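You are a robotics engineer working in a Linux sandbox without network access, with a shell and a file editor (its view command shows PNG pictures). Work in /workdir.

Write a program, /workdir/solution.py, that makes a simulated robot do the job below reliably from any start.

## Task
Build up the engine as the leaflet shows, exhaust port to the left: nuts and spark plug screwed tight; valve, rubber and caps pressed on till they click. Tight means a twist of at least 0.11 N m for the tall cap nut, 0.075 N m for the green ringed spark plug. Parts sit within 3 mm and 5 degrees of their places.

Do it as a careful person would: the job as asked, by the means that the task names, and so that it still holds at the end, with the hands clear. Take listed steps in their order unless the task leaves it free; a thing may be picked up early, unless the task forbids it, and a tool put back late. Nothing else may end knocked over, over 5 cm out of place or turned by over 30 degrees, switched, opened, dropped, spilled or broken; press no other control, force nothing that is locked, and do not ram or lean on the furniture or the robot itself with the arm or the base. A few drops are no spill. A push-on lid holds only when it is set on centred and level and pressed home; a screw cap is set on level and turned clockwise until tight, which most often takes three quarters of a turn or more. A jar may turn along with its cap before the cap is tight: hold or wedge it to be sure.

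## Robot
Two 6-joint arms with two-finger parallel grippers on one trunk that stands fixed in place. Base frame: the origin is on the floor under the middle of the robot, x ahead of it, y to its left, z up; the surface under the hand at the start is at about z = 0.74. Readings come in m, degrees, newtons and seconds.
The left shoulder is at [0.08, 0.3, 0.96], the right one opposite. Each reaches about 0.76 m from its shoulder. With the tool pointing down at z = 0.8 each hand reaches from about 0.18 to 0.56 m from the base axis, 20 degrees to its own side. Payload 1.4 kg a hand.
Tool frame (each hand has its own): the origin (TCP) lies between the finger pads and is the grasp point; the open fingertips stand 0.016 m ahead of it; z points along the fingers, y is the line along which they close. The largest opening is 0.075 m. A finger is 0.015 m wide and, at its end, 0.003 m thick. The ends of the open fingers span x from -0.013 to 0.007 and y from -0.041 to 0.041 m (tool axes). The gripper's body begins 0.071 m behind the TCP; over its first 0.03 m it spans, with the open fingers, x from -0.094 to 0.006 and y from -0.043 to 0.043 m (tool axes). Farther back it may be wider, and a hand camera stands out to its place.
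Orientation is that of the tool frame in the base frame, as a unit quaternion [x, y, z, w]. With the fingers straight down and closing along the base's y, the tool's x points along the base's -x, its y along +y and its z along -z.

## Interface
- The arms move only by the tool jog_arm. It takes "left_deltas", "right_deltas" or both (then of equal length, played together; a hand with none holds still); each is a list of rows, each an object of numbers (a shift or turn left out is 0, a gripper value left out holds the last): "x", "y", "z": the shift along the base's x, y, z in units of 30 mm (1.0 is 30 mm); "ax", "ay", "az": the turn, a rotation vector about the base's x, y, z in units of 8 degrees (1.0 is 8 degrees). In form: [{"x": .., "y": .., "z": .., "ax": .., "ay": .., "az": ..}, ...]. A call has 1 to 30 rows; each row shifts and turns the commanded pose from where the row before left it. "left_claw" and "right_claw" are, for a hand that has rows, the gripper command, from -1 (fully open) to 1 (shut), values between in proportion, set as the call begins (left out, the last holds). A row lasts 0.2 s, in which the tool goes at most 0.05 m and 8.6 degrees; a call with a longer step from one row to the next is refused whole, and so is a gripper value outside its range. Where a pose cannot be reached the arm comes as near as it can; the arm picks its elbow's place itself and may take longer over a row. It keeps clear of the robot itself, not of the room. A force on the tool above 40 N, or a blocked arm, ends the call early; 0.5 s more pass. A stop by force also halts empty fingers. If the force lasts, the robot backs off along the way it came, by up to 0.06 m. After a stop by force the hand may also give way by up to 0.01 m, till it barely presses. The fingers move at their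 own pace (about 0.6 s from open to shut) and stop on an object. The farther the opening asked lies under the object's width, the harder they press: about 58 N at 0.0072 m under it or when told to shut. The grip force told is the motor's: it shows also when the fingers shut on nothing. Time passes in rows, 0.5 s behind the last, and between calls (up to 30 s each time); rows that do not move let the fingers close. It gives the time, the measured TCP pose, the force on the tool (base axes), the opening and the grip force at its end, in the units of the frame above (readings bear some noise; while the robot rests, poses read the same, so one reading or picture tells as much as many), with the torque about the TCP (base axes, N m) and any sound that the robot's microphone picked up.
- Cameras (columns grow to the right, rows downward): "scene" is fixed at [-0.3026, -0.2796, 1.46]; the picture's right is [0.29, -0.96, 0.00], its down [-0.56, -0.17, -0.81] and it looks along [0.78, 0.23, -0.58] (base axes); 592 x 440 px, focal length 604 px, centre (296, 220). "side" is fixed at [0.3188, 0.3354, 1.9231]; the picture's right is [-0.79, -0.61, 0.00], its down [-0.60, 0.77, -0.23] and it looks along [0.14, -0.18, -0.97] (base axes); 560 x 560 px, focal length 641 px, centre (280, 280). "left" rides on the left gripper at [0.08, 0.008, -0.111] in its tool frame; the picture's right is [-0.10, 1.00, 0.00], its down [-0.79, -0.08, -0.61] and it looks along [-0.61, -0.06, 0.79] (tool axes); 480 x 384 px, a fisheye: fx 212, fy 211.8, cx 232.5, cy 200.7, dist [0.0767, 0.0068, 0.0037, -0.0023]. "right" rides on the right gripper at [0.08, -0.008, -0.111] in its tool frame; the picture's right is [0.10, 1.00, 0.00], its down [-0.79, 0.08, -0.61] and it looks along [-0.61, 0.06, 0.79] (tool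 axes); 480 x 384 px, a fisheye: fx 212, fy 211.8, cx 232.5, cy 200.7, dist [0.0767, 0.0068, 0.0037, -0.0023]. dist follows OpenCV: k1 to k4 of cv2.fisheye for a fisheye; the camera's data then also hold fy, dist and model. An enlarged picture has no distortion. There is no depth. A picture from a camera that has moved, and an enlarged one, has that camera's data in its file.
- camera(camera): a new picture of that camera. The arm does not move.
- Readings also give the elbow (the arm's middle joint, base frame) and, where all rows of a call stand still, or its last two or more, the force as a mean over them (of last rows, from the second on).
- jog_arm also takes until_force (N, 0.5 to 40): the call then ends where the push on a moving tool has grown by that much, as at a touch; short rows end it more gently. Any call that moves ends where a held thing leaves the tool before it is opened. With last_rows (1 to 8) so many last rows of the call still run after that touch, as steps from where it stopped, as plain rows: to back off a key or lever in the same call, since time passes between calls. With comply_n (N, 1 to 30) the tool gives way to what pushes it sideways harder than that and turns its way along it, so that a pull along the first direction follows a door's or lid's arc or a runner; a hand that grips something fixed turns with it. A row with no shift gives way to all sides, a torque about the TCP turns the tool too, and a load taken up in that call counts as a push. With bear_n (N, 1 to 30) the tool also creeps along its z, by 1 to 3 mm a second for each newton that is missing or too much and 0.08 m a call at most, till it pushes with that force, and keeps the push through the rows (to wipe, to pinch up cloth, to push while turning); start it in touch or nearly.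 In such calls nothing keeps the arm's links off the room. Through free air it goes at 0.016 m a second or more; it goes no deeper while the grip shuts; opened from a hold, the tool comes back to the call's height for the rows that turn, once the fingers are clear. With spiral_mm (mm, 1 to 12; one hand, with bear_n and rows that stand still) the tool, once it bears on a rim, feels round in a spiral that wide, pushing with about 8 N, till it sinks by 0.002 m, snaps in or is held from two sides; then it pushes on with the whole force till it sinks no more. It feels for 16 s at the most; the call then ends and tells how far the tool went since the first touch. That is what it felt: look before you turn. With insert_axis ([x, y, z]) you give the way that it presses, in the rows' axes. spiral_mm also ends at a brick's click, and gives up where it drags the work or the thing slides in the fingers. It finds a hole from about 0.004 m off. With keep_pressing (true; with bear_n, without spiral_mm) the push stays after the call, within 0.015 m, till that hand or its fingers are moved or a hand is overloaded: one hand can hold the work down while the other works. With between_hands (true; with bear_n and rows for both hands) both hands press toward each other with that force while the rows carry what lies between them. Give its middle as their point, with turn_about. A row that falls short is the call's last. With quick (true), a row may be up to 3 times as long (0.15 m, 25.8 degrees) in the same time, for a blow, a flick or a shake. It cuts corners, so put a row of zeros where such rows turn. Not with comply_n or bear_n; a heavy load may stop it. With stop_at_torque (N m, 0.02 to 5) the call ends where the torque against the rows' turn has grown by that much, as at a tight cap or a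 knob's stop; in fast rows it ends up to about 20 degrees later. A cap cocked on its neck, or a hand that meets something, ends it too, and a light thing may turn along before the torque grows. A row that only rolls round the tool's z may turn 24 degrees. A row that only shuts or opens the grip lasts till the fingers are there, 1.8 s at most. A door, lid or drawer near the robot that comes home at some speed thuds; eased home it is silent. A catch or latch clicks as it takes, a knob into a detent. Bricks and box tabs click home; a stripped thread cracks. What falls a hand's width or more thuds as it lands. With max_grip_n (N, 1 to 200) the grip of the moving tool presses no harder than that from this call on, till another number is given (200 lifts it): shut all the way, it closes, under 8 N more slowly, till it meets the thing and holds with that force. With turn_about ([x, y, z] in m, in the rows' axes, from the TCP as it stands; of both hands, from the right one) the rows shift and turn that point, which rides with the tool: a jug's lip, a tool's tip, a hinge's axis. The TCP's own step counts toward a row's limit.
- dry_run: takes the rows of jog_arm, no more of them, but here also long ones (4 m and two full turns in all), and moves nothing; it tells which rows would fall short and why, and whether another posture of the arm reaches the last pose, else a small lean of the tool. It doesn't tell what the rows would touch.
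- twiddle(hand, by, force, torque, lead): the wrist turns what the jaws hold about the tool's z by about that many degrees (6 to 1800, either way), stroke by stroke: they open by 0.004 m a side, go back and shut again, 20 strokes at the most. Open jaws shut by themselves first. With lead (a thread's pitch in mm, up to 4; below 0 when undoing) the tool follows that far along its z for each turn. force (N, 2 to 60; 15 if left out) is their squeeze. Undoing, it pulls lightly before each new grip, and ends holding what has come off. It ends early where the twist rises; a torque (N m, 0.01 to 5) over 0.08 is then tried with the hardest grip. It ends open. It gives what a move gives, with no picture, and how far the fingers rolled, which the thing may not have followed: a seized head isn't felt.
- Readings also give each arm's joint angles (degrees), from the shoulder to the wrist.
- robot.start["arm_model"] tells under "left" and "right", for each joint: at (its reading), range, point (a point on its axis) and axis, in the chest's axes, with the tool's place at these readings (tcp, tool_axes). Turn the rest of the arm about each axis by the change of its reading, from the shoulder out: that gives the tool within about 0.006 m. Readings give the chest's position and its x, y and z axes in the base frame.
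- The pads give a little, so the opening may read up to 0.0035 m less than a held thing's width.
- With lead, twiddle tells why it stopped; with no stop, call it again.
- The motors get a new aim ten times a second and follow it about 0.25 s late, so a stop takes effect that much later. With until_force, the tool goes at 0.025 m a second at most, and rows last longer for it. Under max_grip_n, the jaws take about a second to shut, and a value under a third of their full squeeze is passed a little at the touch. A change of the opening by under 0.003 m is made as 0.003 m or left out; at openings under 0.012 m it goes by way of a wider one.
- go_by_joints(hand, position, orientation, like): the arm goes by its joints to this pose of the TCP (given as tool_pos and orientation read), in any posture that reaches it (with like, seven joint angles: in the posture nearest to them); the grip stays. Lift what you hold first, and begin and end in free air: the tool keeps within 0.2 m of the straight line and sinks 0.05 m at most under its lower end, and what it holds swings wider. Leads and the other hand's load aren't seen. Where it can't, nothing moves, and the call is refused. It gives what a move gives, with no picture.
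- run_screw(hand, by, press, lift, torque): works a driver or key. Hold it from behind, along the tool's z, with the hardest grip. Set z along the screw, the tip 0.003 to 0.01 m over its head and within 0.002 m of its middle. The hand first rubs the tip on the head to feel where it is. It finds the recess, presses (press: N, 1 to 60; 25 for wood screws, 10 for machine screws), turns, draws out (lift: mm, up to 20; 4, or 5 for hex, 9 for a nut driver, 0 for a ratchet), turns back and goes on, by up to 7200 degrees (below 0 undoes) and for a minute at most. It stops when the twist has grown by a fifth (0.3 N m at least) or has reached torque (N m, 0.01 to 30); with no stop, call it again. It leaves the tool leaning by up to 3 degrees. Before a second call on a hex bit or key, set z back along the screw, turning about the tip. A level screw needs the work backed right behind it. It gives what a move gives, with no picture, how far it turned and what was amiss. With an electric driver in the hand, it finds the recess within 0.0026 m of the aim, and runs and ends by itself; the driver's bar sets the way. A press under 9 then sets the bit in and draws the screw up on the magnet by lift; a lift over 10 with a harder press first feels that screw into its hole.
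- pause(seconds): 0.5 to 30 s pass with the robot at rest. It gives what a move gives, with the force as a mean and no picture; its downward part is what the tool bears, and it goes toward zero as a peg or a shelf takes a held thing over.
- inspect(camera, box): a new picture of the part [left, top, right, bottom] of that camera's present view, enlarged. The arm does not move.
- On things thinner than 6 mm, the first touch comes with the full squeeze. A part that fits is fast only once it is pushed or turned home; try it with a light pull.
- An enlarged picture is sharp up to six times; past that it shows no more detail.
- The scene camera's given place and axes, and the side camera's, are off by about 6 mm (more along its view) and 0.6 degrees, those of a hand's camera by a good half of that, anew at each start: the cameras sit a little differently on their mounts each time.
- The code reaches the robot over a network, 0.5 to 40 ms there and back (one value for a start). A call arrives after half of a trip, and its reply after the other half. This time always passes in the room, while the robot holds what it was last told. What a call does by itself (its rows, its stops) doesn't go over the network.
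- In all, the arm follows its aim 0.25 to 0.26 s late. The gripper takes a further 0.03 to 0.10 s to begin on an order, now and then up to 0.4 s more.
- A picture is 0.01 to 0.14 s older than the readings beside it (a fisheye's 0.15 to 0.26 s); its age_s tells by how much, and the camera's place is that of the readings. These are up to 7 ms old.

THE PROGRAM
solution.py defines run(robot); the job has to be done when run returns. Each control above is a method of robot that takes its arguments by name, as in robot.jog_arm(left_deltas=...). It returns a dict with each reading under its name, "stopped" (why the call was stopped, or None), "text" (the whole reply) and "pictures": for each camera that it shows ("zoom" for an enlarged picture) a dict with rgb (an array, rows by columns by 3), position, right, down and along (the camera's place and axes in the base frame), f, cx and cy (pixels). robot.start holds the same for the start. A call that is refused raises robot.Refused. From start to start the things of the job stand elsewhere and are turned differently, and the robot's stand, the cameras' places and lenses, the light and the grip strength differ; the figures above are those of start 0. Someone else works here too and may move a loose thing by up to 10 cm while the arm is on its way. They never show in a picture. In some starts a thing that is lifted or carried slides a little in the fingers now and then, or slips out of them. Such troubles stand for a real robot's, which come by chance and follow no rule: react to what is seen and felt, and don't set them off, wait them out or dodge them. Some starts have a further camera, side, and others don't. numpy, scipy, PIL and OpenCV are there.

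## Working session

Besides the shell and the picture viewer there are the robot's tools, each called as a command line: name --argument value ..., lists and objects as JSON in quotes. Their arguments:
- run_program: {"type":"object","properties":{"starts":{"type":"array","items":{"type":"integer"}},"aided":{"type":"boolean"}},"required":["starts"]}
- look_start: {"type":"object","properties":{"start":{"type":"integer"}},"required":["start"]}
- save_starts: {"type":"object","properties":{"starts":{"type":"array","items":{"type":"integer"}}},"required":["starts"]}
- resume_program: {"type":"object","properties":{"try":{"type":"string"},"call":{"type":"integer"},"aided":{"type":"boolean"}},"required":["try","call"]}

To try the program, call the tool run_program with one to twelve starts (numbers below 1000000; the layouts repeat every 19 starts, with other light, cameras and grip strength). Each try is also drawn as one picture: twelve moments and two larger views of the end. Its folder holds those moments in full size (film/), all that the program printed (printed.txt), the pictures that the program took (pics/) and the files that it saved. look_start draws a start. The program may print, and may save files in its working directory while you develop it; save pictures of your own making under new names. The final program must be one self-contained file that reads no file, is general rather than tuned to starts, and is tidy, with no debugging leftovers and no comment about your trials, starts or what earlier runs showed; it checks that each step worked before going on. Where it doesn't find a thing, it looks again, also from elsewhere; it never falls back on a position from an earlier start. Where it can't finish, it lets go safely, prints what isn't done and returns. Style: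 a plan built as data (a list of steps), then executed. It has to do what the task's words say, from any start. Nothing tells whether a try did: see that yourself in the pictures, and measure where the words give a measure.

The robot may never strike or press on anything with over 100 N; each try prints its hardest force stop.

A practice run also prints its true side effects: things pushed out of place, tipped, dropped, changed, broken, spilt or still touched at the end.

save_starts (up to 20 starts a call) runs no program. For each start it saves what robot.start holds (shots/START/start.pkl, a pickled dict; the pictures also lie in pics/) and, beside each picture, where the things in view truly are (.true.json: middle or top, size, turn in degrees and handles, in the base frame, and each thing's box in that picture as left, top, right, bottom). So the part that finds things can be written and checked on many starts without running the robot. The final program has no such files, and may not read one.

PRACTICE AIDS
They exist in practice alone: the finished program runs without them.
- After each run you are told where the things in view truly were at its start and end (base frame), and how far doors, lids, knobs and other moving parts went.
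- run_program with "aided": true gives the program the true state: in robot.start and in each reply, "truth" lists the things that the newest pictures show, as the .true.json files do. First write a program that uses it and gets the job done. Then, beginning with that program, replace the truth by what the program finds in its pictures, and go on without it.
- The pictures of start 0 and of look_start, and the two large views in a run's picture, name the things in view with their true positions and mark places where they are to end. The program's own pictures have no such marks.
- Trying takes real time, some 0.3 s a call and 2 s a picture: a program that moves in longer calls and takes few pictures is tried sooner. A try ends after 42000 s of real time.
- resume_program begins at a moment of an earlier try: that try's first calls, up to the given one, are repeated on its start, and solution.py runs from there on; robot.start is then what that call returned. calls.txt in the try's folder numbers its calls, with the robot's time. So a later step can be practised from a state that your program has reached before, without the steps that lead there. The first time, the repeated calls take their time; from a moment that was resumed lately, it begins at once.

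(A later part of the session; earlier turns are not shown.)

```bash
cd /workdir; cat src/h_skills.py dev/harness.py dev/build.py dev/lay9.py
```

```text
# ---------------------------------------------------------------- handling parts

class Hands(Survey):
    """Taking parts up and bringing them to their places."""

    def examine(self, arm, part, slack=0.012, doubt=0.005):
        """Find a resting part again in a close picture. Tells how well it matches there."""
        view, start = arm.picture(part.centre(), part.shape.radius + slack), part.T.copy()
        motions = [about(part.centre(), rot(Z * a * DEG)) for a in (0, -6, 6, -12, 12)]
        match = refind(view, part, self.covers(arm), part.spun(motions), slack, np.array([doubt, doubt, 0.0015]),
                       (1.5 * DEG, 1.5 * DEG, 8 * DEG), np.eye(3))[0]
        trace('examine', part.name, match, gap(start, part.T)[:3] * 1000, gap(start, part.T)[3:] / DEG)
        show(view, [part], 'examine')
        if match < 0.6:
            part.T = start
        return match

    def examine_load(self, arm):
        """Find how the part sits in the fingers. Tells how well it matches."""
        part, axes = arm.load, arm.hand.T[:3, :3]
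        view, start = arm.picture(part.centre(), part.shape.radius + 0.008), part.T.copy()
        tips = apply(arm.hand.T, [0, 0, 0.01])
        motions = [about(tips, rot(axes[:, 1] * a * DEG)) for a in (0, -6, 6, -12, 12)]
        match = refind(view, part, [], part.spun(motions), 0.006, np.array([0.0015, 0.0006, 0.0015]), (2 * DEG, 5 * DEG, 3 * DEG), axes)[0]
        trace('load', part.name, match, gap(start, part.T)[:3] * 1000, gap(start, part.T)[3:] / DEG, 'sd', np.sqrt(np.diag(part.spread))[:3] * 1000)
        show(view, [part], 'load')
        if match < 0.55:
            part.T = start
        return match

    def get_level(self, arm, point):
        """Learn from a wide picture of the big things round a point how high the hand is."""
        view, start = arm.picture(point, 0.16), arm.hand.T.copy()
        bodies = [body for body in self.fixtures if norm(body.centre() - point) < 0.2]
        free = [arm.hand.doubt(0.002, 0.005)] + [body.doubt((0.003, 0.003, 1e-5), (1e-5, 1e-5, 0.02)) for body in bodies]
        results = fit([(view, body) for body in bodies + [self.engine]], free, self.covers(arm), reach=6 * MM)
        trace('level', np.array(results).T, gap(start, arm.hand.T)[:3] * 1000, gap(start, arm.hand.T)[3:] / DEG)
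        show(view, bodies + [self.engine], 'level', self.covers(arm))
        arm.learn()

    def take(self, move, part):
        arm, grasp, opening, start = move.arm, move.grasp, move.opening, part.T
        arm.other.park()
        arm.jaws(opening)
        rise = HOVER * exit_way(part.T @ grasp)
        arm.travel(arm.postures(shifted(part.T @ grasp, rise))[0], rest=3)
        self.get_level(arm, part.centre())
        if self.examine(arm, part, doubt=0.002) < 0.6:
            raise Trouble(f"the {part.name} is not where it was")
        arm.glide(shifted(part.like(start) @ grasp, rise * 0.4), step=0.007, rest=3, free=True)
        self.examine(arm, part, 0.004, 0.001)
        goal = part.like(start) @ grasp
        arm.glide(shifted(goal, rise * 0.03), step=0.005)
        arm.settle(goal)
        arm.jaws(0, part.kind.grip, rows=7)
        trace('grip', arm.opening * 1000, arm.reply[arm.side + '_grasp_force'])
        centring = (inv(arm.hand.T) @ goal)[1, 3] * Y
        part.T, part.parent, arm.load = shifted(move.skew @ inv(arm.hand.T) @ part.T, -centring), arm.hand, part
        arm.glide(shifted(arm.hand.T, rise), step=0.008, rest=3)
        self.examine_load(arm)

    def marks(self):
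        return [self.engine, self.tips] + [body for body in self.room.bodies if getattr(body, "fitted", False)]

    def orient(self, arm, point, unsure=None):
        """Learn from a wide picture of the engine where the hand is. Gives the view."""
        view = arm.picture((point + self.place(30, 0, 70)) / 2, 0.11)
        arm.hand.doubt(0.003, 0.01)
        fit([(view, body) for body in self.marks() if body is not unsure], [arm.hand], self.covers(arm), reach=6 * MM)
        arm.learn()
        return view

    def locate(self, arm, part, poses, shift=2 * MM, turn_by=4 * DEG):
        """Find which of these poses, roughly, a part on the engine has. Tells how well it matches."""
        self.orient(arm, part.centre(), part)
        view, results = arm.picture(part.centre(), part.shape.radius + 0.015), []
        for T in poses:
            part.place(T)
            fit([(view, part)], [part.doubt(shift, turn_by)], self.covers(arm), reach=3 * MM)
            results.append((fit([(view, part)], [part], self.covers(arm), MM)[0][0], part.world()))
        match, T = max(results, key=lambda result: result[0])
        part.place(T)
        trace('locate', part.name, np.array([m for m, _ in results]), gap(poses[0], T) * np.repeat([1000, 1 / DEG], 3))
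        show(view, [part], 'locate', self.covers(arm))
        return match

    def watch(self, arm, mouth, path):
        """Bring the other arm's camera to where it sees a mouth from the side. Tells whether it got there."""
        part, point = arm.load, mouth[:3, 3]
        hand = Frame(shifted(mouth, 3 * MM * Z) @ inv(part.T))
        bodies = [Body(body.name, body.shape, body.T, hand) for body in arm.cover()]
        bodies += [body for body in self.room.bodies if body is not part]
        ahead = heading(point - apply(hand.T, arm.mount[:3, 3]))
        held = Body(part.name, part.shape, part.T, hand)

        def want(eyes):
            way = point - eyes
            return 4 * np.cos(np.arctan2(way[:, 1], way[:, 0]) - ahead) ** 2

        def sees(eye):
            points = apply(held.world(), part.shape.outline(apply(inv(held.world()), eye))[0])
            points = points[thinned(len(points), 200)]
            points = points[unhidden(eye, points, [held], held)]
            rim = point + level(polygon(4 * MM, 6), 1.5 * MM)
            return unhidden(eye, points, bodies).mean() > 0.35 and unhidden(eye, rim, bodies).mean() > 0.8

        return arm.other.face(point, (0.19, 0.3), (10, 42), want, sees, path)

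    def line_up(self, arm, point, watched):
        """Find in close pictures how the load stands to the engine. Tells how well the load matches."""
        part, marks, arms = arm.load, self.marks(), [arm, arm.other][:1 + watched]
        start = arm.hand.T.copy(), part.T.copy()
        radius = max(0.04, part.shape.radius + 0.005)
        views = [one.picture((point + part.centre()) / 2, radius) for one in arms]
        free = [arm.hand.doubt(0.0015, 0.005), arm.other.hand.doubt(0.0005, 0.001)]
        free += [part.doubt((0.002, 0.0006, 0.002), (1 * DEG, 3 * DEG, 2 * DEG), arm.hand.T[:3, :3])]
        free += [body.doubt(0.3 * MM, 0.4 * DEG) for body in marks[2:]]
        covers = self.covers(arm) + arm.cover()
        fit([(view, body) for view in views for body in marks], free, covers, reach=3 * MM)
        fit([(view, part) for view in views], [part], covers, reach=3 * MM)
        results = fit([(view, body) for body in [part] + marks for view in views], free, covers, reach=MM)
        trace('line up', np.array(results[:3 * len(views)]).T[0], gap(start[0], arm.hand.T)[:3] * 1000, 'part', gap(start[1], part.T)[:3] * 1000, 'sd', np.sqrt(np.diag(part.spread))[:3] * 1000)
        for view in views:
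            show(view, [part] + marks, 'line up', covers)
        for one in arms:
            one.learn()
        return min(match for match, _ in results[:len(views)])

    def misfit(self, arm, mouth):
        """The load's height over a mouth, the weighted move that would line it up, and the weights."""
        part = arm.load
        way, error = arm.sinking(part.world()[:3, 3]), gap(part.world(), mouth)
        height = -error[2]
        error[:3] -= way * error[2] / way[2]
        trace('off', error[:2] * 1000, 'height', height * 1000, error[3:] / DEG)
        if not 2.5 * MM < height < 8 * MM:
            error[:3] += way * (height - 5 * MM) / -way[2]
        lever = float(np.clip(part.shape.radius, 0.018, 0.04))
        error[3:5] *= max(0, 1 - 0.5 * MM / lever / max(norm(error[3:5]), 1e-9))
        weights = np.diag([1, 1, 1, lever, lever, lever if part.kind.order else 0])
        weights[:3, :3] -= 0.7 * np.outer(way, way)
        return height, error, weights

    def insert(self, arm, mouth, depth, tolerance=0.6 * MM, watched=True):
        """Bring the load over the pose at which it enters its place, and lower it so deep."""
        part = arm.load

        def tool(height):
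            goal = mouth()
            if not part.kind.order:
                goal = pose(goal[:3, 3], swing(part.world()[:3, 2], goal[:3, 2]) @ part.world()[:3, :3])
            return shifted(goal, height * Z) @ inv(part.T)

        watched = watched and self.watch(arm, mouth(), arm.postures(np.array([tool(h) for h in (0.04, 0.0, -0.06)]))[0])
        trace('watched', watched)
        if watched:
            self.orient(arm.other, mouth()[:3, 3])
        for attempt in range(3):
            self.orient(arm, mouth()[:3, 3])
            self.examine_load(arm)
            arm.glide(tool(7.5 * MM), step=0.005, free=True)
            for count in range(12):
                self.line_up(arm, mouth()[:3, 3], watched)
                height, error, weights = self.misfit(arm, mouth())
                if norm(weights @ error) < tolerance * (1 + count / 16):
                    break
                arm.nudge_by(error, part.world()[:3, 3], weights)
            arm.sink(part.world()[:3, 3], height + depth)
            self.line_up(arm, mouth()[:3, 3], watched)
            error = gap(mouth(), part.world())
            trace('lowered', error * np.repeat([1000, 1 / DEG], 3))
            if error[2] < -depth / 2 and norm(error[:2]) < 2.5 * MM:
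                return tool
            arm.glide(tool(12 * MM), step=0.005)
        raise Trouble(f"the {part.name} does not go on")

    def bed(self, arm, seat):
        """Lower the load along its guides to its seat, stirring it where it hangs."""
        part = arm.load
        arm.glide(shifted(seat, -2 * MM * Z) @ inv(part.T), step=0.005)
        for force in (3, 5, 7, 9):
            trace('bed', gap(seat, part.world()) * np.repeat([1000, 1 / DEG], 3))
            if gap(seat, part.world())[2] < 2 * MM:
                break
            arm.shake(part.centre(), 2 * MM, force + part.kind.weight / 2)

    def release(self, arm, margin=3 * MM, rise=HOVER):
        arm.load.hand_over(None)
        arm.load = None
        arm.play([arm.q] * 2)
        arm.jaws(min(arm.opening + 2 * margin + 1.5 * MM, MOST_OPEN), rows=4)
        arm.glide(shifted(arm.hand.T, rise * exit_way(arm.hand.T)), step=0.006)

    def put_down(self, arm, T):
        """Set the load on the bench."""
        part = arm.load
        arm.travel(arm.postures(shifted(T, 0.025 * Z) @ inv(part.T))[0], rest=3)
        self.examine_load(arm)
        arm.glide(shifted(T, 4 * MM * Z) @ inv(part.T), step=0.007, rest=0)
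        arm.glide(shifted(T, -4 * MM * Z) @ inv(part.T), step=0.002)
        trace('put down', gap(T, part.world()) * np.repeat([1000, 1 / DEG], 3))
        self.release(arm, 5 * MM)
        part.T = pose((*part.T[:2, 3], T[2, 3]), T[:3, :3])

    def stroke(self, part, seat, thread):
        """The arm and the hand poses of the longest clockwise stroke that can be made on a seated part."""
        options = []
        for arm, lean in itertools.product(self.arms, range(24, 60, 6)):
            hold = pinch((0, 0, thread.height), Y, 0, 3, [lean])[0][0]
            yaws = heading(seat[:3, 3] - arm.linkage.foot) - np.arange(-120, 121, 5) * DEG
            poses = poses_of(seat[:3, 3], turns(2, yaws)) @ hold
            q, room = arm.linkage.readings(poses)
            room = np.minimum(room, arm.linkage.readings(poses_of(poses[:, :3, 3] + 0.012 * Z, poses[:, :3, :3]))[1])
            room = [r if r > 0 and arm.clearance(one[None], thread.opening, [part]) > MM else -1 for one, r in zip(q, room)]
            for steps in (24, 12):
                windows = np.lib.stride_tricks.sliding_window_view(room, steps + 1).min(1)
                first = int(windows.argmax())
                if windows[first] > 3 * DEG:
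                    cost = 24 / steps + lean / 90 + 2 * math.exp(-windows[first] / (5 * DEG))
                    options.append((cost, arm, poses[first:first + steps + 1]))
        if not options:
            raise Trouble(f"no hand can turn the {part.name}")
        return min(options, key=lambda option: option[0])[1:]

    def gauge(self, arm, part, seat):
        """How high a part on its thread stands over its seat."""
        self.orient(arm, seat[:3, 3], part)
        view, start = arm.picture(part.centre(), part.shape.radius + 0.01), part.world()
        part.place(pose((*seat[:2, 3], start[2, 3]), swing(start[:3, 2], Z) @ start[:3, :3]))
        match = refind(view, part, self.covers(arm), part.spun([np.eye(4)]), 0.005, np.array([0.0005, 0.0005, 0.003]),
                       (2 * DEG, 2 * DEG, 10 * DEG), np.eye(3))[0]
        show(view, [part], 'gauge')
        trace('gauge', match, gap(seat, part.world())[:3] * 1000, angle(part.world()[:3, 2], Z) / DEG)
        if match < 0.55:
            raise Trouble(f"the {part.name} is not on its thread")
        return gap(seat, part.world())[2]

    def screw(self, part, seat, thread):
        """Turn a part that stands on its thread till the fingers slip on it."""
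        arm, poses = self.stroke(part, seat, thread)
        trace('stroke', arm.side, len(poses), angle(poses[0, :3, 2], -Z) / DEG)
        arm.other.park()
        arm.jaws(thread.opening)
        height = gap(seat, part.world())[2]
        rise = (part.shape.high[2] - thread.height * MM + 0.02) * Z
        arm.travel(arm.postures(shifted(poses[0], height * Z + rise))[0], rest=3)

        def path():
            return arm.postures(poses_of(poses[:, :3, 3] + height * Z, poses[:, :3, :3]))[0]

        def turn_once(**claw):
            twists = []
            for piece, options in ((path()[1:-6], claw), (path()[-6:], {})):
                arm.follow(piece, rest=1, push=arm.leaning(-2 * Z, seat[:3, 3]), **options)
                twists.append(arm.reply[arm.side + "_ft_torque"][2])
            arm.follow(path()[-2::-2], wait=4, **arm.claw(thread.opening))
            return np.array(twists)

        height = self.gauge(arm, part, seat)
        arm.glide(shifted(poses[0], height * Z), step=0.006)
        idle, slips = turn_once(), 0
        for count in range(1, 30 * 24 // len(poses) * 2):
            twist = np.max(turn_once(wait=7, **arm.claw(0, thread.grip)) - idle)
            trace('twist', twist, idle)
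            slips = slips + 1 if twist > thread.twist else 0
            if slips == 2 or count % 4 == 0:
                height = self.gauge(arm, part, seat)
            if slips == 2:
                break
        arm.glide(shifted(arm.hand.T, rise), step=0.008)
        return slips == 2 and height < 1.5 * MM
import pickle,time,traceback,glob,os,sys
np.set_printoptions(precision=2,suppress=True,linewidth=170)
QUIET=set()
def trace(tag,*a):
    if tag.strip() not in QUIET: print(tag,*[f'{x:.2f}' if isinstance(x,float) else x for x in a])
def record(tag,arm,path):
    with open('moves.pkl','ab') as f: pickle.dump((tag,arm.side,path[-4:],arm.q,arm.aim,arm.linkage.weight(arm.q),arm.load.name if arm.load else None,np.r_[arm.reply[arm.side+'_ft_force'],arm.reply[arm.side+'_ft_torque']]),f)
class Counted:
    def __init__(s,robot): s.robot=robot;s.start=robot.start;s.Refused=robot.Refused;s.n=0;s.last=robot.start;s.log=[]
    def __getattr__(s,k):
        f=getattr(s.robot,k)
        def call(**a):
            s.n+=1;r=f(**a)
            if 't' in r: s.last=r
            with open('replies.txt','a') as o: o.write(f"{s.n} {k} {({x:(len(y) if x.endswith('deltas') else y) for x,y in a.items()})} stopped={r.get('stopped')} | "+' / '.join(l for l in r['text'].split('\n') if not l.startswith(('left_','right_','chest')))+'\n')
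            return r
        return call
def _named():
    g={k:v for k,v in globals().items() if isinstance(v,(type,Shape)) or callable(v) and getattr(v,'__module__',None)==__name__ or type(v).__name__ in('Kind','Sort')}
    for k,v in list(g.items()):
        if type(v).__name__ in('Kind','Sort'): g[k+'.shape']=v.shape
    g.update({f'F{k}':v for k,v in FINGERS.items()})
    return g
def checkpoint(state,label=''):
    names={id(v):k for k,v in _named().items()};names[id(ROBOT)]='ROBOT'
    class P(pickle.Pickler):
        def persistent_id(s,o): return names.get(id(o))
    r=ROBOT.last
    with open(f"ck_{r['t']:.1f}_{ROBOT.n}.pkl",'wb') as f:
        pickle.dump((np.r_[r['left_tool_pos'],r['right_tool_pos']],ROBOT.n),f);P(f).dump(state)
    print(f"CK call {ROBOT.n} t {r['t']:.0f} cpu {time.process_time():.0f} {label}")
def load_ck(path,robot=None):
    names=_named();names['ROBOT']=robot
    class U(pickle.Unpickler):
        def persistent_load(s,k): return names[k]
    with open(path,'rb') as f:
        n=pickle.load(f)[1];return U(f).load(),n
def restore():
    r=ROBOT.start
    if r['t']==0: return None
    here=np.r_[r['left_tool_pos'],r['right_tool_pos']]
    files=[f for f in sorted(glob.glob("/workdir/runs/*/ck_*.pkl"),reverse=True) if abs(float(f.split('ck_')[1].split('_')[0])-r['t'])<3+r['t']*.01]
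    best=min(files,key=lambda f:round(norm(pickle.load(open(f,'rb'))[0]-here)*1000+.2*abs(float(f.split('ck_')[1].split('_')[0])-r['t']),1))
    state,ROBOT.n=load_ck(best,ROBOT);print('resumed',best,r['t'],(pickle.load(open(best,'rb'))[0]-here)*1000)
    if 'upgrade' in globals(): upgrade(state)
    for a in state.arms: a.read(r)
    return state
def pack(view,**kw):
    a=view.arm
    return dict(rgb=cv2.imencode('.png',view.rgb)[1],f=view.f,cx=view.centre[0]+.5,cy=view.centre[1]+.5,hand=view.frame.parent.T.copy(),mount=view.frame.T.copy(),
        side=a.side,opening=a.opening,q=a.q.copy(),oq=a.other.q.copy(),ohand=a.other.hand.T.copy(),oopening=a.other.opening,**kw)
def show(view,bodies,name='',covers=()):
    im=(255*(view.rgb[...,::-1]/255.)**(1/1.3)).astype(np.uint8).copy()
    for k,b in enumerate(bodies):
        n,p,a=visible(view,b,covers,250,border=0)
        for u,v in view.project(apply(b.world(),p)): cv2.circle(im,(int(round(u*4)),int(round(v*4))),3,[(0,255,0),(255,255,0),(255,0,255),(0,255,255)][k%4],-1,cv2.LINE_AA,2)
    cv2.putText(im,f'{ROBOT.n} {name}',(4,14),0,.5,(0,255,255),1);cv2.imwrite(f'v{ROBOT.n:04d}_{len(glob.glob(f"v{ROBOT.n:04d}*"))}.jpg',im)
def run(robot):
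    global ROBOT
    ROBOT=Counted(robot);out=sys.stdout;sys.stdout=open('log.txt','w',buffering=1)
    global STATE
    STATE=restore()
    try: script(ROBOT,STATE)
    except Exception:
        traceback.print_exc(file=sys.stdout)
        if STATE is not None: checkpoint(STATE,'crash')
    sys.stdout.close();sys.stdout=out;print(''.join(open('log.txt').readlines()[-3:])[-400:])
import sys,glob
parts=sorted(glob.glob('/workdir/src/[a-z]*_*.py'))
s=''.join(open(f).read() for f in parts)
for f in sys.argv[1:]: s+='\n'+open(f).read()
compile(s,'solution.py','exec')
open('/workdir/solution.py','w').write(s)
def setup9(e):
    E=e.engine.T;yaw=heading(E[:3,0])
    def up(x,y,a=0,z=0): return pose(e.place(x,y,z),rot(Z*a*DEG))
    def lie(x,y,z,h,roll=0,tilt=90): return pose(e.place(x,y,z),rot(Z*h*DEG)@rot(Y*tilt*DEG)@rot(Z*roll*DEG))
    board=Body('board',board_shape(),up(8.5,-154.8,yaw/DEG));rack=Body('rack',rack_shape(),up(-273.9,-154.3,yaw/DEG-15.5))
    fixed=[board,rack,Body('block',block_shape(),up(331.2,8.9,yaw/DEG)),Body('leaflet',leaflet_shape(),up(-181.5,220.4,yaw/DEG-4.2))]
    P=dict(oil=Part(OIL_CAP,up(221.4,-80.4)),rubber=Part(RUBBER,up(329.7,-136.9)),valve=Part(VALVE,up(164.9,181.4,66.6)),
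      plug=Part(PLUG,lie(130.6,110.2,10.6,-115,30)),cap=Part(PLUG_CAP,lie(216.2,-1.1,10.6,-133)),n0=Part(NUT,lie(197.3,-195.3,6.7,99,30)),
      n1=Part(NUT,board.T@pose((.025,.015,.008))),d0=Part(DOWEL,up(280.4,-82)),d1=Part(DOWEL,up(-145,175)),
      green=Part(BASE_GASKET,up(-215.2,-170.6,-105,14)),copper=Part(HEAD_GASKET,up(-330.6,-138.9,-105,14)),barrel=Part(BARREL,up(-202.9,20.2,92.3)),
      head=Part(HEAD,pose((.511,.3,TABLE),rot(Z*-16*DEG))),n2=Part(NUT,lie(14,-99,6.7,0,30)),n3=Part(NUT,lie(-33,-109,18,0,30,115)))
    for k,(x,y) in enumerate(WASHER_RIBS): P[f'w{k}']=Part(WASHER,board.T@pose((x*MM,y*MM,.015)))
    e.__class__=Hands;e.tips=Body('tips',stud_tips_shape(),np.eye(4),e.engine)
    for a in e.arms: a.linkage.__dict__.update({k:v for k,v in Linkage(pickle.load(open('/workdir/shots/9/start.pkl','rb')),a.side).__dict__.items() if k in('signs','zeros')})
    e.room.bodies=[e.engine]+fixed+list(P.values());e.P=P;e.fixtures=fixed
def plan(e,part,T,sides=(0,1),rise=.035,extra=None,skip=()):
    t0=time.process_time();arms=[e.arms[k] for k in sides]
    moves,c=plan_moves(arms,part,[Station(arm,part,T,rise,False,extra,skip) for arm in arms])
    print('plan',part.name,'cost %.2f'%c,'cpu %.1f'%(time.process_time()-t0),[(m.arm.side,'lean %.0f'%(angle(m.grasp[:3,2],-Z)/DEG*np.sign(-m.grasp[2,0])),round(m.opening*1000),apply(inv(e.engine.T),m.goal[:3,3]).round(2).tolist(),round(m.goal[2,2],1).item()) for m in moves])
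    return moves
def said(r): return ' / '.join(l for l in r['text'].split('\n') if not l.startswith(('left','right','chest')))+f" stopped={r['stopped']}"

def bring(e,part,seat,mouth,low,sides=(0,1),extra=None,src=None,parent=None):
    """seat: pose in parent (mm height of mouth and of the lowest held pose above the seat)"""
    parent=parent or e.engine
    while True:
        look(e,part)
        m=plan(e,part,shifted(parent.world()@seat,low*MM*Z),sides,rise=(mouth-low)*MM+.02,extra=extra)[0];arm=m.arm
        e.take(m,part)
        if m.final: break
        e.put_down(arm,m.goal);e.examine(arm,part)
    S=inv(parent.world())@shifted(m.goal,-low*MM*Z);at_=lambda h:shifted(parent.world()@S,h*MM*Z)
    arm.travel(arm.postures(at_(mouth+(45 if part.kind.weight else 22))@inv(part.T))[0],rest=3)
    e.S=S
    return arm,at_
def seated(e,part,T):
    part.parent=e.engine;part.T=inv(e.engine.T)@T;part.fitted=True
def F(arm): return np.array(arm.reply[arm.side+'_ft_force'])
def ipose(x,y,z,a=0): return pose(np.array([x,y,z])*MM,rot(Z*a*DEG))
def steep(P): return 2*(1+P[...,2,2])
def G6(a,b): return gap(a,b)*np.repeat([1000,1/DEG],3)
def press(e,arm,at_,forces=(5,10,15,20,25,30,35)):
    part=arm.load;pt=part.world()[:3,3]
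    for f in forces:
        lead=arm.leaning(-Z*f,pt);arm.play([arm.q+lead]*3)
        print(f,'pos',G6(at_(0),part.world()),F(arm),said(arm.reply))
        if 'heard' in arm.reply['text']: break
    arm.play([arm.q+lead/2,arm.q,arm.q]);arm.play([arm.q]*2)
def finish(e,arm,at_,label,**k):
    part=arm.load;e.release(arm,**k);part.T=at_(0);e.examine(arm,part);print('END',G6(at_(0),part.world()));seated(e,part,at_(0));checkpoint(e,label)

def upgrade(e):
    e.room.trunk.shape=trunk_shape();e.fixtures=[b for b in e.room.bodies if b.name in("board","rack","block")]
    for a in e.arms:
        if not hasattr(a,'droop'): a.droop,a.drag,a.lessons=np.radians([0,-.3,0,0,0,0]),np.zeros(6),np.zeros(6)
        if not hasattr(a,'command'): a.command=a.aim
        if not hasattr(a,'slack'): a.slack=np.zeros(6);a.boost=np.full(6,1.1)
    for b in e.room.bodies:
        if hasattr(b,'kind'): b.shape=b.kind.shape

def look(e,part):
    c=part.centre();arm=min(e.arms,key=lambda a:norm(a.linkage.foot-c));arm.other.park()
    cov=[b for b in e.room.bodies if b is not part]
    if not arm.face(c,(.2,.32),(50,90),sees=lambda eye:unhidden(eye,c[None],cov)[0]): print('no look');return
    if e.examine(arm,part,.02)<.6: raise Trouble('gone')
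```

```bash
cd /workdir; ls; ls dev; ls start0/pics; ls runs | tail -30; grep -h "heard" -r runs/*/replies.txt | head; grep -h "heard" -r runs/*/log.txt | cut -c1-300 | head -5; grep -rh heard runs/*/printed.txt | cut -c1-300 | head -5
```

```text
bak
dev
pics
runs
shots
solution.py
src
start0
all28.sh
an3.py
an3b.py
an3c.py
an4.py
an5.py
an6.py
build.py
cal27.pkl
cal28.pkl
cal9.pkl
calib1.py
calib2.py
calib3.py
calib4.py
calib5.py
calib6.py
drag1.py
eng_side.pkl
engdef.py
engp2.pkl
exp1.py
exp10.py
exp11.py
exp12.py
exp13.py
exp13_gasket.py
exp14.py
exp15.py
exp16.py
exp17.py
exp18.py
exp19.py
exp2.py
exp20.py
exp21.py
exp22.py
exp23.py
exp3.py
exp4.py
exp5.py
exp6.py
exp7.py
exp8.py
exp9.py
exp_base.py
grip1.py
grip2.py
grip3.py
harness.py
kin0.py
lay9.py
lib.py
mock.py
mont.py
off.py
par.sh
parts1.py
parts2.py
parts3.py
parts4.py
parts5.py
rec.py
sub.py
sur
sv.py
t1.py
t10.py
t11.py
t12.py
t13.py
t14.py
t15.py
t16.py
t17.py
t18.py
t19.py
t2.py
t20.py
t21.py
t22.py
t23.py
t24.py
t25.py
t26.py
t27.py
t28.py
t29.py
t3.py
t30.py
t31.py
t32.py
t33.py
t34.py
t35.py
t36.py
t37.py
t38.py
t39.py
t4.py
t40.py
t41.py
t42.py
t43.py
t44.py
t45.py
t46.py
t47.py
t48.py
t5.py
t6.py
t7.py
t8.py
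t9.py
top.py
tri.py
000_left.json
000_left.png
000_right.json
000_right.png
000_scene.json
000_scene.png
000_side.json
000_side.png
047_start14
047_start15
047_start16
047_start17
047_start18
048_start0
048_start1
048_start2
048_start3
048_start4
048_start5
048_start6
048_start7
048_start8
048_start9
049_start10
049_start11
049_start12
049_start13
049_start14
049_start15
049_start16
049_start17
049_start18
050_start12
051_start0
052_start0
053_start3
054_start3
055_start0
70 jog_arm {'right_deltas': 3} stopped=None | t: 84.8 / right joints allow a turn about the tool's z of: [110.0, -130.0] / heard: snap
126 jog_arm {'right_deltas': 7} stopped=stopped in row 7 (right hand): the arm was blocked; the commanded pose is now the measured one | t: 145.5 / right joints allow a turn about the tool's z of: [130.0, -100.0] / heard: snap / stops so far: 2 / stopped in row 7 (right hand): the arm was blocked; the commanded pose is now the measured one
189 jog_arm {'right_deltas': 3} stopped=None | t: 214.7 / right joints allow a turn about the tool's z of: [90.0, -150.0] / heard: snap / stops so far: 2
185 jog_arm {'right_deltas': 3} stopped=None | t: 196.8 / right joints allow a turn about the tool's z of: [90.0, -150.0] / heard: snap, snap / stops so far: 1, the hardest at 48 N
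20 lead [ 0.03  5.71  3.33 -0.86  0.47 -0.02] pos [-0.39 -0.23 -2.9   0.33 -0.02 -0.33] [-0.1  0.5 18.1] t: 84.8 / heard: snap stopped=None
30 pos [-1.08  0.   -1.89 -0.13 -0.23 -0.04] [-0.6 -0.1  2.8] t: 145.5 / heard: snap / stops so far: 2 / stopped in row 7 (right hand): the arm was blocked; the commanded pose is now the measured one stopped=stopped in row 7 (right hand): the arm was blocked; the commanded pose is now the measured o
30 pos [ -2.83  -1.15 -17.69  -0.2    1.54  -0.42] [ 4.1  1.5 24.1] t: 214.7 / heard: snap / stops so far: 2 stopped=None
25 pos [-2.36 -0.65 -3.78 -0.74  1.13 -1.11] [-0.1  0.1 23. ] t: 196.8 / heard: snap, snap / stops so far: 1, the hardest at 48 N stopped=None
```

View /workdir/start0/pics/000_side.png

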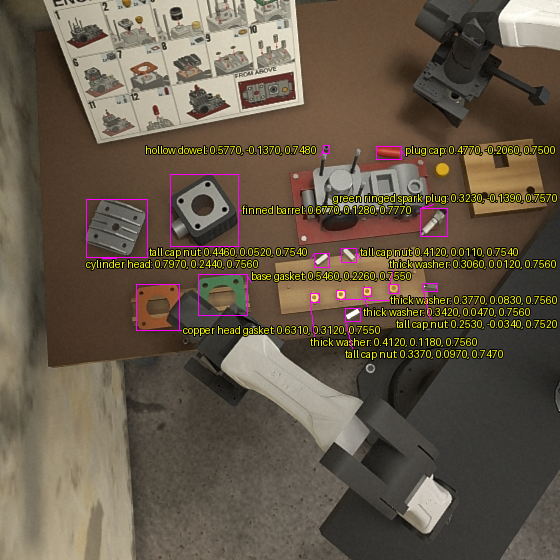

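```bash
cd /workdir; ls pics | head -40; ls runs | head -20; ls runs/001*/pics runs/002*/pics 2>/dev/null | head -60; cat dev/mont.py
```

```text
002_start0
003_start0
005_start0
005_start11
005_start13
005_start14
005_start16
005_start2
005_start37
005_start4
006_start27
006_start9
007_start2
008_start27
008_start28
008_start9
009_start0
010_start1
010_start9
011_start9
import sys,cv2,numpy as np
def mont(ims,cols,out='/tmp/a.png',scale=1,gain=1):
    ims=[cv2.imread(i) if isinstance(i,str) else i for i in ims]
    h=max(i.shape[0] for i in ims);w=max(i.shape[1] for i in ims)
    W=np.zeros((h*((len(ims)+cols-1)//cols),w*cols,3),np.uint8)
    for k,i in enumerate(ims):
        if i.ndim==2: i=cv2.cvtColor(i,cv2.COLOR_GRAY2BGR)
        W[k//cols*h:k//cols*h+i.shape[0],k%cols*w:k%cols*w+i.shape[1]]=i
    if gain!=1: W=(255*(W/255.)**(1/gain)).astype(np.uint8)
    if scale!=1: W=cv2.resize(W,None,fx=scale,fy=scale,interpolation=cv2.INTER_AREA if scale<1 else cv2.INTER_CUBIC)
    cv2.imwrite(out,W)
if __name__=='__main__':
    mont(sys.argv[3:],int(sys.argv[1]),scale=float(sys.argv[2]),gain=1.3)
```

```bash
cd /workdir; ls runs/002_start0 runs/002_start0/pics runs/003_start0/pics runs/003_start0 | head -90; ls /tmp/*.png | head -30
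```

```text
runs/002_start0:
calls.txt
film.png
printed.txt
solution.py

runs/003_start0:
calls.txt
film.png
printed.txt
solution.py
/tmp/a.png
/tmp/a0.png
/tmp/a1.png
/tmp/b.png
/tmp/c.png
/tmp/ma.png
/tmp/mb.png
/tmp/s0.png
/tmp/s1.png
/tmp/s10.png
/tmp/s11.png
/tmp/s12.png
/tmp/s13.png
/tmp/s14.png
/tmp/s15.png
/tmp/s16.png
/tmp/s17.png
/tmp/s18.png
/tmp/s2.png
/tmp/s3.png
/tmp/s4.png
/tmp/s5.png
/tmp/s6.png
/tmp/s7.png
/tmp/s8.png
/tmp/s9.pngls: cannot access 'runs/002_start0/pics': No such file or directory
ls: cannot access 'runs/003_start0/pics': No such file or directory
```

```bash
cd /workdir/dev; wc -l exp1[0-9]*.py exp2*.py | tail -20; for f in exp12.py exp13_gasket.py exp15.py exp16.py exp17.py; do echo "#### $f"; cat $f; done
```

```text
   27 exp10.py
   13 exp11.py
   10 exp12.py
   15 exp13.py
   35 exp13_gasket.py
   21 exp14.py
   14 exp15.py
   10 exp16.py
   22 exp17.py
   23 exp18.py
   15 exp19.py
   15 exp2.py
    6 exp20.py
   25 exp21.py
   27 exp22.py
   20 exp23.py
  298 total
#### exp12.py
def script(robot,e):
    P=e.P
    part=P['rubber'];arm,at_=bring(e,part,ipose(0,0,34),10,0,extra=steep,parent=P['valve'])
    e.insert(arm,lambda:at_(10),7*MM)
    arm.jaws(0,200,rows=3);press(e,arm,at_);finish(e,arm,at_,'rubber')
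    for name,(x,y) in zip(('d0','d1'),STUDS):
        part=P[name];arm,at_=bring(e,part,ipose(x,y,87),STUD_TOP-87,6)
        e.insert(arm,lambda:at_(STUD_TOP-87),7*MM)
        print(arm.glide(at_(6)@inv(part.T),step=.006),G6(at_(0),part.world()),F(arm))
        finish(e,arm,at_,name,rise=.1,margin=1.5*MM)
#### exp13_gasket.py
def hang(e,at_):
    out=[at_(0),at_(11)]
    for s in (1,-1): out.append(about(at_(5.5)[:3,3],rot(e.engine.T[:3,:3]@unit(np.array([1.,-1,0]))*s*7.6*DEG))@at_(5.5))
    return out
def script(robot,e):
    P=e.P;QUIET.update(['step','settle','line up','load'])
    part=P['green'];at_=lambda h:shifted(e.engine.T@e.S,h*MM*Z);arm=e.arms[1]
    for k in range(5):
        e.locate(arm,part,hang(e,at_))
        T=inv(e.engine.T)@part.world();back=inv(e.S)
        holes=[apply(T,apply(back,np.array([x,y,93.5])*MM))*1000-[x,y,93.5] for x,y in STUDS[:2]];print('holes',*holes)
        j=int(np.argmax([h[2] for h in holes]))
        if holes[j][2]<2: break
        top=e.place(*(holes[j]*[0,0,1]+[*STUDS[j],93.5]))
        poses=[]
        for yaw,lean in itertools.product(range(0,360,15),range(12,54,6)):
            R=stance(yaw*DEG,lean*DEG);poses.append(pose(top+MM*Z-R@np.array([FINGER_EDGE,0,16])*MM,R))
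        poses=np.array(poses);cost=steep(poses)+2*(poses[:,:3,1]@unit((top-e.place(0,0,93))*[1,1,0]))**2
        arm,T=best_touch(e.arms,poses,cost,.016,[part],.09);print(arm.side,angle(T[:3,2],-Z)/DEG,heading(T[:3,1])/DEG)
        arm.other.park();arm.jaws(.016)
        if k==0 or norm(arm.hand.T[:3,3]-T[:3,3])>.06: arm.travel(arm.postures(shifted(T,.09*Z))[0])
        arm.glide(shifted(T,.012*Z));e.orient(arm,top,part);arm.settle(shifted(T,.004*Z));arm.sink(top,6*MM)
        print('touch',G6(T,arm.hand.T))
        by=-e.engine.T[:3,:3]@(holes[j]*[1,1,0]);by=unit(by)*(norm(by)+1)*MM
        H=arm.hand.T;path=arm.postures(np.array([shifted(H,by*s) for s in np.linspace(.2,1,5)]))[0]
        arm.follow(path,push=arm.leaning(-Z*1.5,top));print('dragged',by*1000,G6(H,arm.hand.T),said(arm.reply))
        arm.play([arm.q]);arm.glide(shifted(arm.hand.T,.04*Z),rest=3)
    arm.glide(shifted(arm.hand.T,.06*Z))
    seated(e,part,at_(0));checkpoint(e,'green')
    part=P['barrel'];arm,at_=bring(e,part,ipose(0,0,83.5),STUD_TOP-83.5-10,0)
    H=arm.hand.T
    for dz in (.03,0,.03,0):
        path=arm.postures(np.array([blend(arm.hand.T,shifted(H,dz*Z),s) for s in np.linspace(.2,1,5)]))[0];arm.follow(path,rest=3)
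        print('lag',(arm.q-path[-1])/DEG,'burden',arm.burden(arm.q)/DEG)
    checkpoint(e,'barrel held')
#### exp15.py
def script(robot,e):
    QUIET.update(['step','settle']);arm=e.arms[0];arm.other.park();arm.jaws(0,20,rows=3)
    for spot,lean in (((.62,.22),36),):
      for ramp,hold in ((0,0),(0,4),(8,1)):
        T=pose((*spot,TABLE+.03),stance(heading(np.r_[spot,0]-arm.linkage.foot),lean*DEG))
        arm.travel(arm.postures(T)[0]);arm.glide(shifted(T,-.018*Z),step=.004);out=[]
        for f in range(12,40,4):
            goal=arm.q+arm.leaning(-Z*f,apply(arm.hand.T,[0,0,.016]));q0=arm.q;d=gap(arm.linkage.links(q0)[2],arm.linkage.links(goal)[2])
            n=ramp or int(norm(d[:3])/.048)+1
            path=np.vstack([np.linspace(arm.aim,goal,n+1)[1:]]+[goal]*hold+[np.linspace(goal,q0,n+1)[1:]]);t0=arm.reply['t']
            t=arm.play(path)
            print(ramp,hold,f"{f}N {norm(d[:3])*1000:.0f}mm {norm(d[3:])/DEG:.0f}deg rows {len(path)} dt {arm.reply['t']-t0:.1f}",(arm.q-q0)/DEG,(t or '')[:60])
            if t: break
        arm.play([arm.q]*2);arm.glide(shifted(arm.hand.T,.03*Z))
#### exp16.py
def script(robot,e):
    P=e.P;QUIET.update(['step','settle','line up'])
    part=P['w0'];arm,at_=bring(e,part,ipose(*STUDS[2],171),STUD_TOP-171,9)
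    tool=e.insert(arm,lambda:at_(STUD_TOP-171),4.5*MM,.5*MM)
    e.release(arm,margin=1.5*MM,rise=.04)
    e.locate(arm,part,[at_(0),at_(5),at_(13)]);seated(e,part,at_(0));checkpoint(e,'w0')
    part=P['n1'];arm,at_=bring(e,part,ipose(*STUDS[2],173.5),STUD_TOP-173.5,2,extra=lambda T:((np.arccos(-T[...,2,2])-36*DEG)/(12*DEG))**2+5*(T[...,2,0]>0))
    checkpoint(e,'n1 held')
    tool=e.insert(arm,lambda:at_(STUD_TOP-173.5),4*MM,.6*MM)
    checkpoint(e,'n1 on')
#### exp17.py
def script(robot,e):
    P=e.P;QUIET.update(['step','settle','line up','examine','locate'])
    part=P['n1'];arm=e.arms[1];arm.other.park();seat=e.engine.T@ipose(*STUDS[2],173.5);c=seat[:3,3]
    arm.sink(part.world()[:3,3],4*MM);e.line_up(arm,c,False);print('sunk',G6(seat,part.world()),F(arm))
    G=part.T.copy();N=part.world();N=pose((*c[:2],N[2,3]),swing(N[:3,2],Z)@N[:3,:3]);H=N@inv(G);h=N[2,3]
    A=np.arange(-180,181,5);q,room=arm.postures(np.array([about(c,rot(Z*a*DEG))@H for a in A]));ok=A[room>5*DEG];print('range',ok.min(),ok.max(),len(ok))
    mid=(ok.min()+ok.max())/2;hi,lo=mid+60,mid-60
    def path(a,b,dz): return arm.postures(np.array([shifted(about(c,rot(Z*x*DEG))@H,dz*Z) for x in np.linspace(a,b,int(abs(a-b)/7)+2)[1:]]))[0]
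    def tell(tag): print(tag,'open %.1f'%(arm.opening*1000),'f %.0f'%arm.reply['right_grasp_force'],'err',(gap(H,arm.hand.T)*np.repeat([1000,1/DEG],3))[2:],'xy',(apply(arm.hand.T,apply(inv(H),[*c[:2],h+.019]))-c)[:2]*1000,'Tz %.2f'%arm.reply['right_ft_torque'][2],'heard' in arm.reply['text'] and said(arm.reply),arm.reply['stopped'])
    arm.jaws(0,20,rows=2)
    arm.follow(path(0,lo,0),rest=1,push=arm.leaning(-2*Z,c));tell('first')
    for k in range(9):
        part.hand_over(None);arm.load=None
        arm.jaws(.026,rows=2)
        dz=N[2,3]-h
        arm.follow(path(lo,hi,dz),rest=2);tell(' back')
        part.T=pose((*c[:2],N[2,3]),swing(part.T[:3,2],Z)@part.T[:3,:3]);e.orient(arm,c,part)
        v=arm.picture(part.centre(),.025);m=refind(v,part,e.covers(arm),part.spun([np.eye(4)]),.003,np.array([.0005,.0005,.002]),(.02,.02,.2),np.eye(3));show(v,[part]);N=part.T.copy()
        print(k,'nut',m,G6(seat,part.T)[:3],'tilt %.1f'%(angle(part.T[:3,2],Z)/DEG),'phase %.0f'%(heading(part.T[:3,0])/DEG%60))
        arm.jaws(0,20,rows=5);tell(' shut');part.hand_over(arm.hand);arm.load=part
        arm.follow(path(hi,lo,dz),rest=1,push=arm.leaning(-2*Z,c));tell(' turn')
    checkpoint(e,'9 strokes')
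```

```bash
cd /workdir; cp -r src bak/src_ctx5; cat dev/sub.py; cat dev/exp18.py dev/exp19.py dev/exp23.py; cat dev/off.py | head -40; cat dev/t41.py; cat dev/t30.py
```

```text
def sub(path,a,b,n=1):
    path='/workdir/'+path;s=open(path).read();assert s.count(a)>=1,(path,a);open(path,'w').write(s.replace(a,b) if n==0 else s.replace(a,b,n))
def cut(path,a,b,new):
    path='/workdir/'+path;s=open(path).read();i=s.index(a);j=s.index(b,i+1) if b else len(s);open(path,'w').write(s[:i]+new+s[j:])
def script(robot,e):
    P=e.P;QUIET.update(['step','settle','line up','examine','locate'])
    part=P['n1'];arm=e.arms[1];seat=e.engine.T@ipose(*STUDS[2],173.5);c=seat[:3,3]
    N=pose((*c[:2],c[2]+.0022));R=stance(heading(arm.hand.T[:3,2]),36*DEG);H=pose(N[:3,3]+.019*Z-R@np.array([-.001,0,.0125]),R);h=N[2,3]
    hi,lo=120,0
    def path(a,b,dz): return arm.postures(np.array([shifted(about(c,rot(Z*x*DEG))@H,dz*Z) for x in np.linspace(a,b,int(abs(a-b)/7)+2)[1:]]))[0]
    def tell(tag): print(tag,'open %.1f'%(arm.opening*1000),'f %.0f'%arm.reply['right_grasp_force'],'err',(gap(H,arm.hand.T)*np.repeat([1000,1/DEG],3))[2:],'Tz %.2f'%arm.reply['right_ft_torque'][2],'heard' in arm.reply['text'] and said(arm.reply),arm.reply['stopped'])
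    for k in range(10):
        part.hand_over(None);arm.load=None
        arm.jaws(.026,rows=2)
        dz=N[2,3]-h
        arm.follow(path(lo,hi,dz),rest=2)
        part.T=pose((*c[:2],N[2,3]),swing(part.T[:3,2],Z)@part.T[:3,:3]);e.orient(arm,c,part)
        v=arm.picture(part.centre(),.025);m=refind(v,part,e.covers(arm),part.spun([np.eye(4)]),.003,np.array([.0005,.0005,.002]),(.02,.02,.2),np.eye(3));show(v,[part]);N=part.T.copy()
        print(k,'nut',m,G6(seat,part.T)[:3],'tilt %.1f'%(angle(part.T[:3,2],Z)/DEG),'phase %.0f'%(heading(part.T[:3,0])/DEG%60))
        if k==4: checkpoint(e,'nearly')
        arm.jaws(0,20,rows=5);part.hand_over(arm.hand);arm.load=part
        if k<4: arm.follow(path(hi,lo,dz),rest=1,push=arm.leaning(-2*Z,c));continue
        tell(' shut')
        for a in (120,90,60,30):
            arm.follow(path(a,a-30,dz),rest=1,push=arm.leaning(-2*Z,c));tell(' turn')
    part.hand_over(None);arm.load=None;arm.jaws(.026,rows=2);arm.glide(shifted(arm.hand.T,.04*Z))
    checkpoint(e,'tight')
def script(robot,e):
    P=e.P;QUIET.update(['step','settle','line up'])
    part=P['n1'];seated(e,part,part.world())
    try: bring(e,P['plug'],ipose(0,0,159),12,3)
    except Trouble as t: print(t)
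    e.arms[1].glide(shifted(e.arms[1].hand.T,.05*Z))
    p=P['plug'];p.T=shifted(about(p.centre(),rot(Z*25*DEG))@p.T,[.017,.089,0])
    part=P['plug'];arm,at_=bring(e,part,ipose(0,0,159),12,3)
    checkpoint(e,'plug held')
    tool=e.insert(arm,lambda:at_(12),5*MM,.8*MM)
    arm.sink(part.world()[:3,3],4*MM);e.line_up(arm,at_(0)[:3,3],False);print('sunk',G6(at_(0),part.world()),F(arm))
    checkpoint(e,'plug in')
    e.release(arm,margin=4*MM,rise=.04)
    print(e.screw(part,at_(0),PLUG_THREAD));seated(e,part,part.world())
    checkpoint(e,'plug tight')
def script(robot,e):
    global STATE
    n=int(os.getcwd().split('start')[-1])%19
    e=STATE=load_ck(f'/workdir/dev/sur/{n}.pkl',ROBOT)[0];e.__class__=Hands;e.room.trunk.shape=trunk_shape()
    for a in e.arms: a.read(robot.start)
    e.fixtures=[b for b in e.room.bodies if b.name in("board","rack","block")]
    part=[b for b in e.found if b.kind is HEAD][0];arm=e.arms[0];QUIET.update(['step','settle'])
    look(e,part)
    s=Station(arm,part,part.T,skews=ASKEW).screen()
    while np.isfinite(s.costs.min()):
        h=int(s.costs.min(1).argmin())
        if s.confirm(h): break
    else: print('none');return
    m=Move(s,s,h);print('hold',h,HEAD.holds[h][:3,3]*1000,'lean',angle(m.grasp[:3,2],-Z)/DEG,'skew',rotvec(m.skew[:3,:3])/DEG,'opening',m.opening,s.costs.min())
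    e.take(m,part)
    for k in range(2):
        arm.glide(shifted(arm.hand.T,[-.01,0,.03]),rest=3);e.examine_load(arm);print(arm.opening,G6(inv(m.grasp@inv(m.skew)),part.T))
    for k in range(2):
        arm.glide(shifted(arm.hand.T,[-.06,0,.03]),step=.032,rest=0);arm.glide(shifted(arm.hand.T,[.06,0,-.03]),step=.032,rest=3)
    e.examine_load(arm);print(arm.opening,G6(inv(m.grasp@inv(m.skew)),part.T))
import glob,sys,os,pickle
os.environ['OMP_NUM_THREADS']='1'
import __main__
G=__main__.__dict__
def boot(*extra):
    for f in sorted(glob.glob('/workdir/src/[a-z]*_*.py'))+['/workdir/dev/harness.py']+['/workdir/dev/'+x for x in extra]: exec(compile(open(f).read(),f,'exec'),G)
class Fake:
    class Refused(Exception): pass
    n=0
    def __init__(s,n=9): s.start=pickle.load(open(f'/workdir/shots/{n}/start.pkl','rb'))
def ck(pattern,n=9):
    G['ROBOT']=Fake(n);e=G['load_ck'](sorted(glob.glob(f'/workdir/runs/{pattern}'))[-1],G['ROBOT'])[0];G.get('upgrade',id)(e);return e
def why(arm,q,opening,skip=()):
    np=G['np'];hand=G['carried'](arm.linkage.true(q)[2],G['hand_balls'](opening)).reshape(-1,4);limbs=arm.limb_balls(q)[...,3:,:].reshape(-1,4);out=[]
    for b in arm.room.bodies+[arm.room.trunk]:
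        if b in skip: continue
        for nm,B in (('hand',hand),('limb',limbs)):
            d=b.shape.distance(G['apply'](G['inv'](b.world()),B[:,:3]))-B[:,3];k=d.argmin()
            if d[k]<.005: out.append((b.name,nm,round(float(d[k])*1000,1),(G['hand_balls'](opening)[k%len(G['hand_balls'](opening))]*1000).round() if nm=='hand' else k))
    return out
def explain(arm,part,T,rise=.04):
    np=G['np'];s=G['Station'](arm,part,part.T,.035,True);t=G['Station'](arm,part,T,rise,False)
    ok=np.isfinite(s.costs).any(1)&np.isfinite(t.costs).any(1);print(part.name,arm.side,'reach src',np.isfinite(s.costs).sum(),'dst',np.isfinite(t.costs).sum(),'both',ok.sum())
    for h in np.flatnonzero(ok)[:14]:
        print(' hold',h,'lean %.0f'%(G['angle'](part.kind.holds[h][:3,2],-G['Z'])/G['DEG']))
        for nm,st in (('src',s),('dst',t)):
            for sp in np.flatnonzero(np.isfinite(st.costs[h]))[:2]: print('    ',nm,sp,why(arm,st.q[h,sp],part.kind.widths[h]+.006,[part]))
exec(open('t30.py').read())
import time
np.set_printoptions(precision=2,suppress=True,linewidth=200)
def mm(T): T=T.copy();T[:3,3]*=MM;return T
def goal_ok(g):
    while np.isfinite(g.costs.min()):
        if g.confirm(int(g.costs.min(1).argmin())): return True
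def feas(n):
    e=got(n);done={};out=[];t0=time.time()
    for a in e.arms: a.q=FOLDED
    for s in PLAN:
        base=e.engine if s.bearer is None else done.get(s.bearer)
        parts=[b for b in e.found if b.kind is s.kind and not b.fitted]
        if not parts or base is None: out.append(s.kind.name+':absent');continue
        seat=base.world()@mm(s.seat);best=([],np.inf,parts[0])
        for p in parts:
            goals=[Station(a,p,shifted(seat,s.low*MM*Z),(s.mouth-s.low)*MM+.02,False,steep if s.finish=='press' else None).screen() for a in e.arms]
            m,c=plan_moves(e.arms,p,goals)
            if c<best[1]: best=m,c,p
            if c<4: break
        m,c,p=best
        if c>8 or len(m)>2:
            r=min(norm((p.centre()-a.linkage.foot)[:2]) for a in e.arms)
            out.append(f"{s.kind.name}:{len(m)}/{c:.0f}"+(f"[r{r:.2f} x{p.centre()[0]:.2f} e{tuple(int(x) for x in apply(inv(e.engine.T),p.centre())*1000)} t{angle(p.T[:3,2],Z)/DEG:.0f} {'' if any(goal_ok(g) for g in goals) else ' NOGOAL'}]" if not m else f'~{norm(rotvec(m[0].skew[:3,:3]))/DEG:.0f}'))
        p.T=seat;p.fitted=True;done[s.kind]=p
        if s.finish=='screw':
            try: e.stroke(p,seat,NUT_THREAD if s.kind is NUT else PLUG_THREAD)
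            except Trouble: out.append('NOSTROKE '+s.kind.name)
    print(n,'%.0fs'%(time.time()-t0),' '.join(out),flush=True)
for n in map(int,sys.argv[1:]): feas(n)
from sv import *
def got(n):
    G['ROBOT']=Fake(n);e=load_ck(f'/workdir/dev/sur/{n}.pkl',G['ROBOT'])[0];e.room.trunk.shape=trunk_shape();return e
def compare(n,e,verbose=True):
    out=e.found;T=truth(n);M=np.eye(4)
    for it in range(4):
        A=[];B=[]
        for t in T:
            c=[b for b in out if b.name==t['name']]
            if c and t['name'] not in('barrel','plug'):
                b=min(c,key=lambda b:norm(apply(M,b.centre())-t['centre']))
                if norm(apply(M,b.centre())-t['centre'])<[.05,.03,.012,.008][it]: A.append(b.centre()[:2]@[1,1j]);B.append(np.array(t['centre'][:2])@[1,1j])
        A=np.array(A);B=np.array(B);r=np.sum((B-B.mean())*np.conj(A-A.mean()));r/=abs(r);s=B.mean()-r*A.mean();M=pose((s.real,s.imag,0),rot(Z*np.angle(r)))
    bad=[]
    for t in T:
        c=[b for b in out if b.name==t['name']]
        if not c: continue
        b=min(c,key=lambda b:norm(apply(M,b.centre())-t['centre']));d=norm(apply(M,b.centre())-t['centre'])*1000;ti=angle(b.T[:3,2],Z)/DEG
        if d>(12 if b.name=='barrel' else 4) or (abs(ti-t['tilt'])>5): bad.append(f"{b.name} {d:.0f}mm {ti:.0f}/{t['tilt']}")
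    if not verbose: return M
    print(n,'miss',[k.name for k in (BLOCK,BOARD,RACK,LEAFLET,OIL_CAP,VALVE,RUBBER,DOWEL,BASE_GASKET,BARREL,HEAD_GASKET,HEAD,WASHER,NUT,PLUG,PLUG_CAP) if sum(b.kind is k for b in out)<k.count],bad,'low',[(b.name,float(round(b.merit,2))) for b in out if b.merit<.88])
if sys.argv[0]=='t30.py':
    for n in range(19): compare(n,got(n))
```

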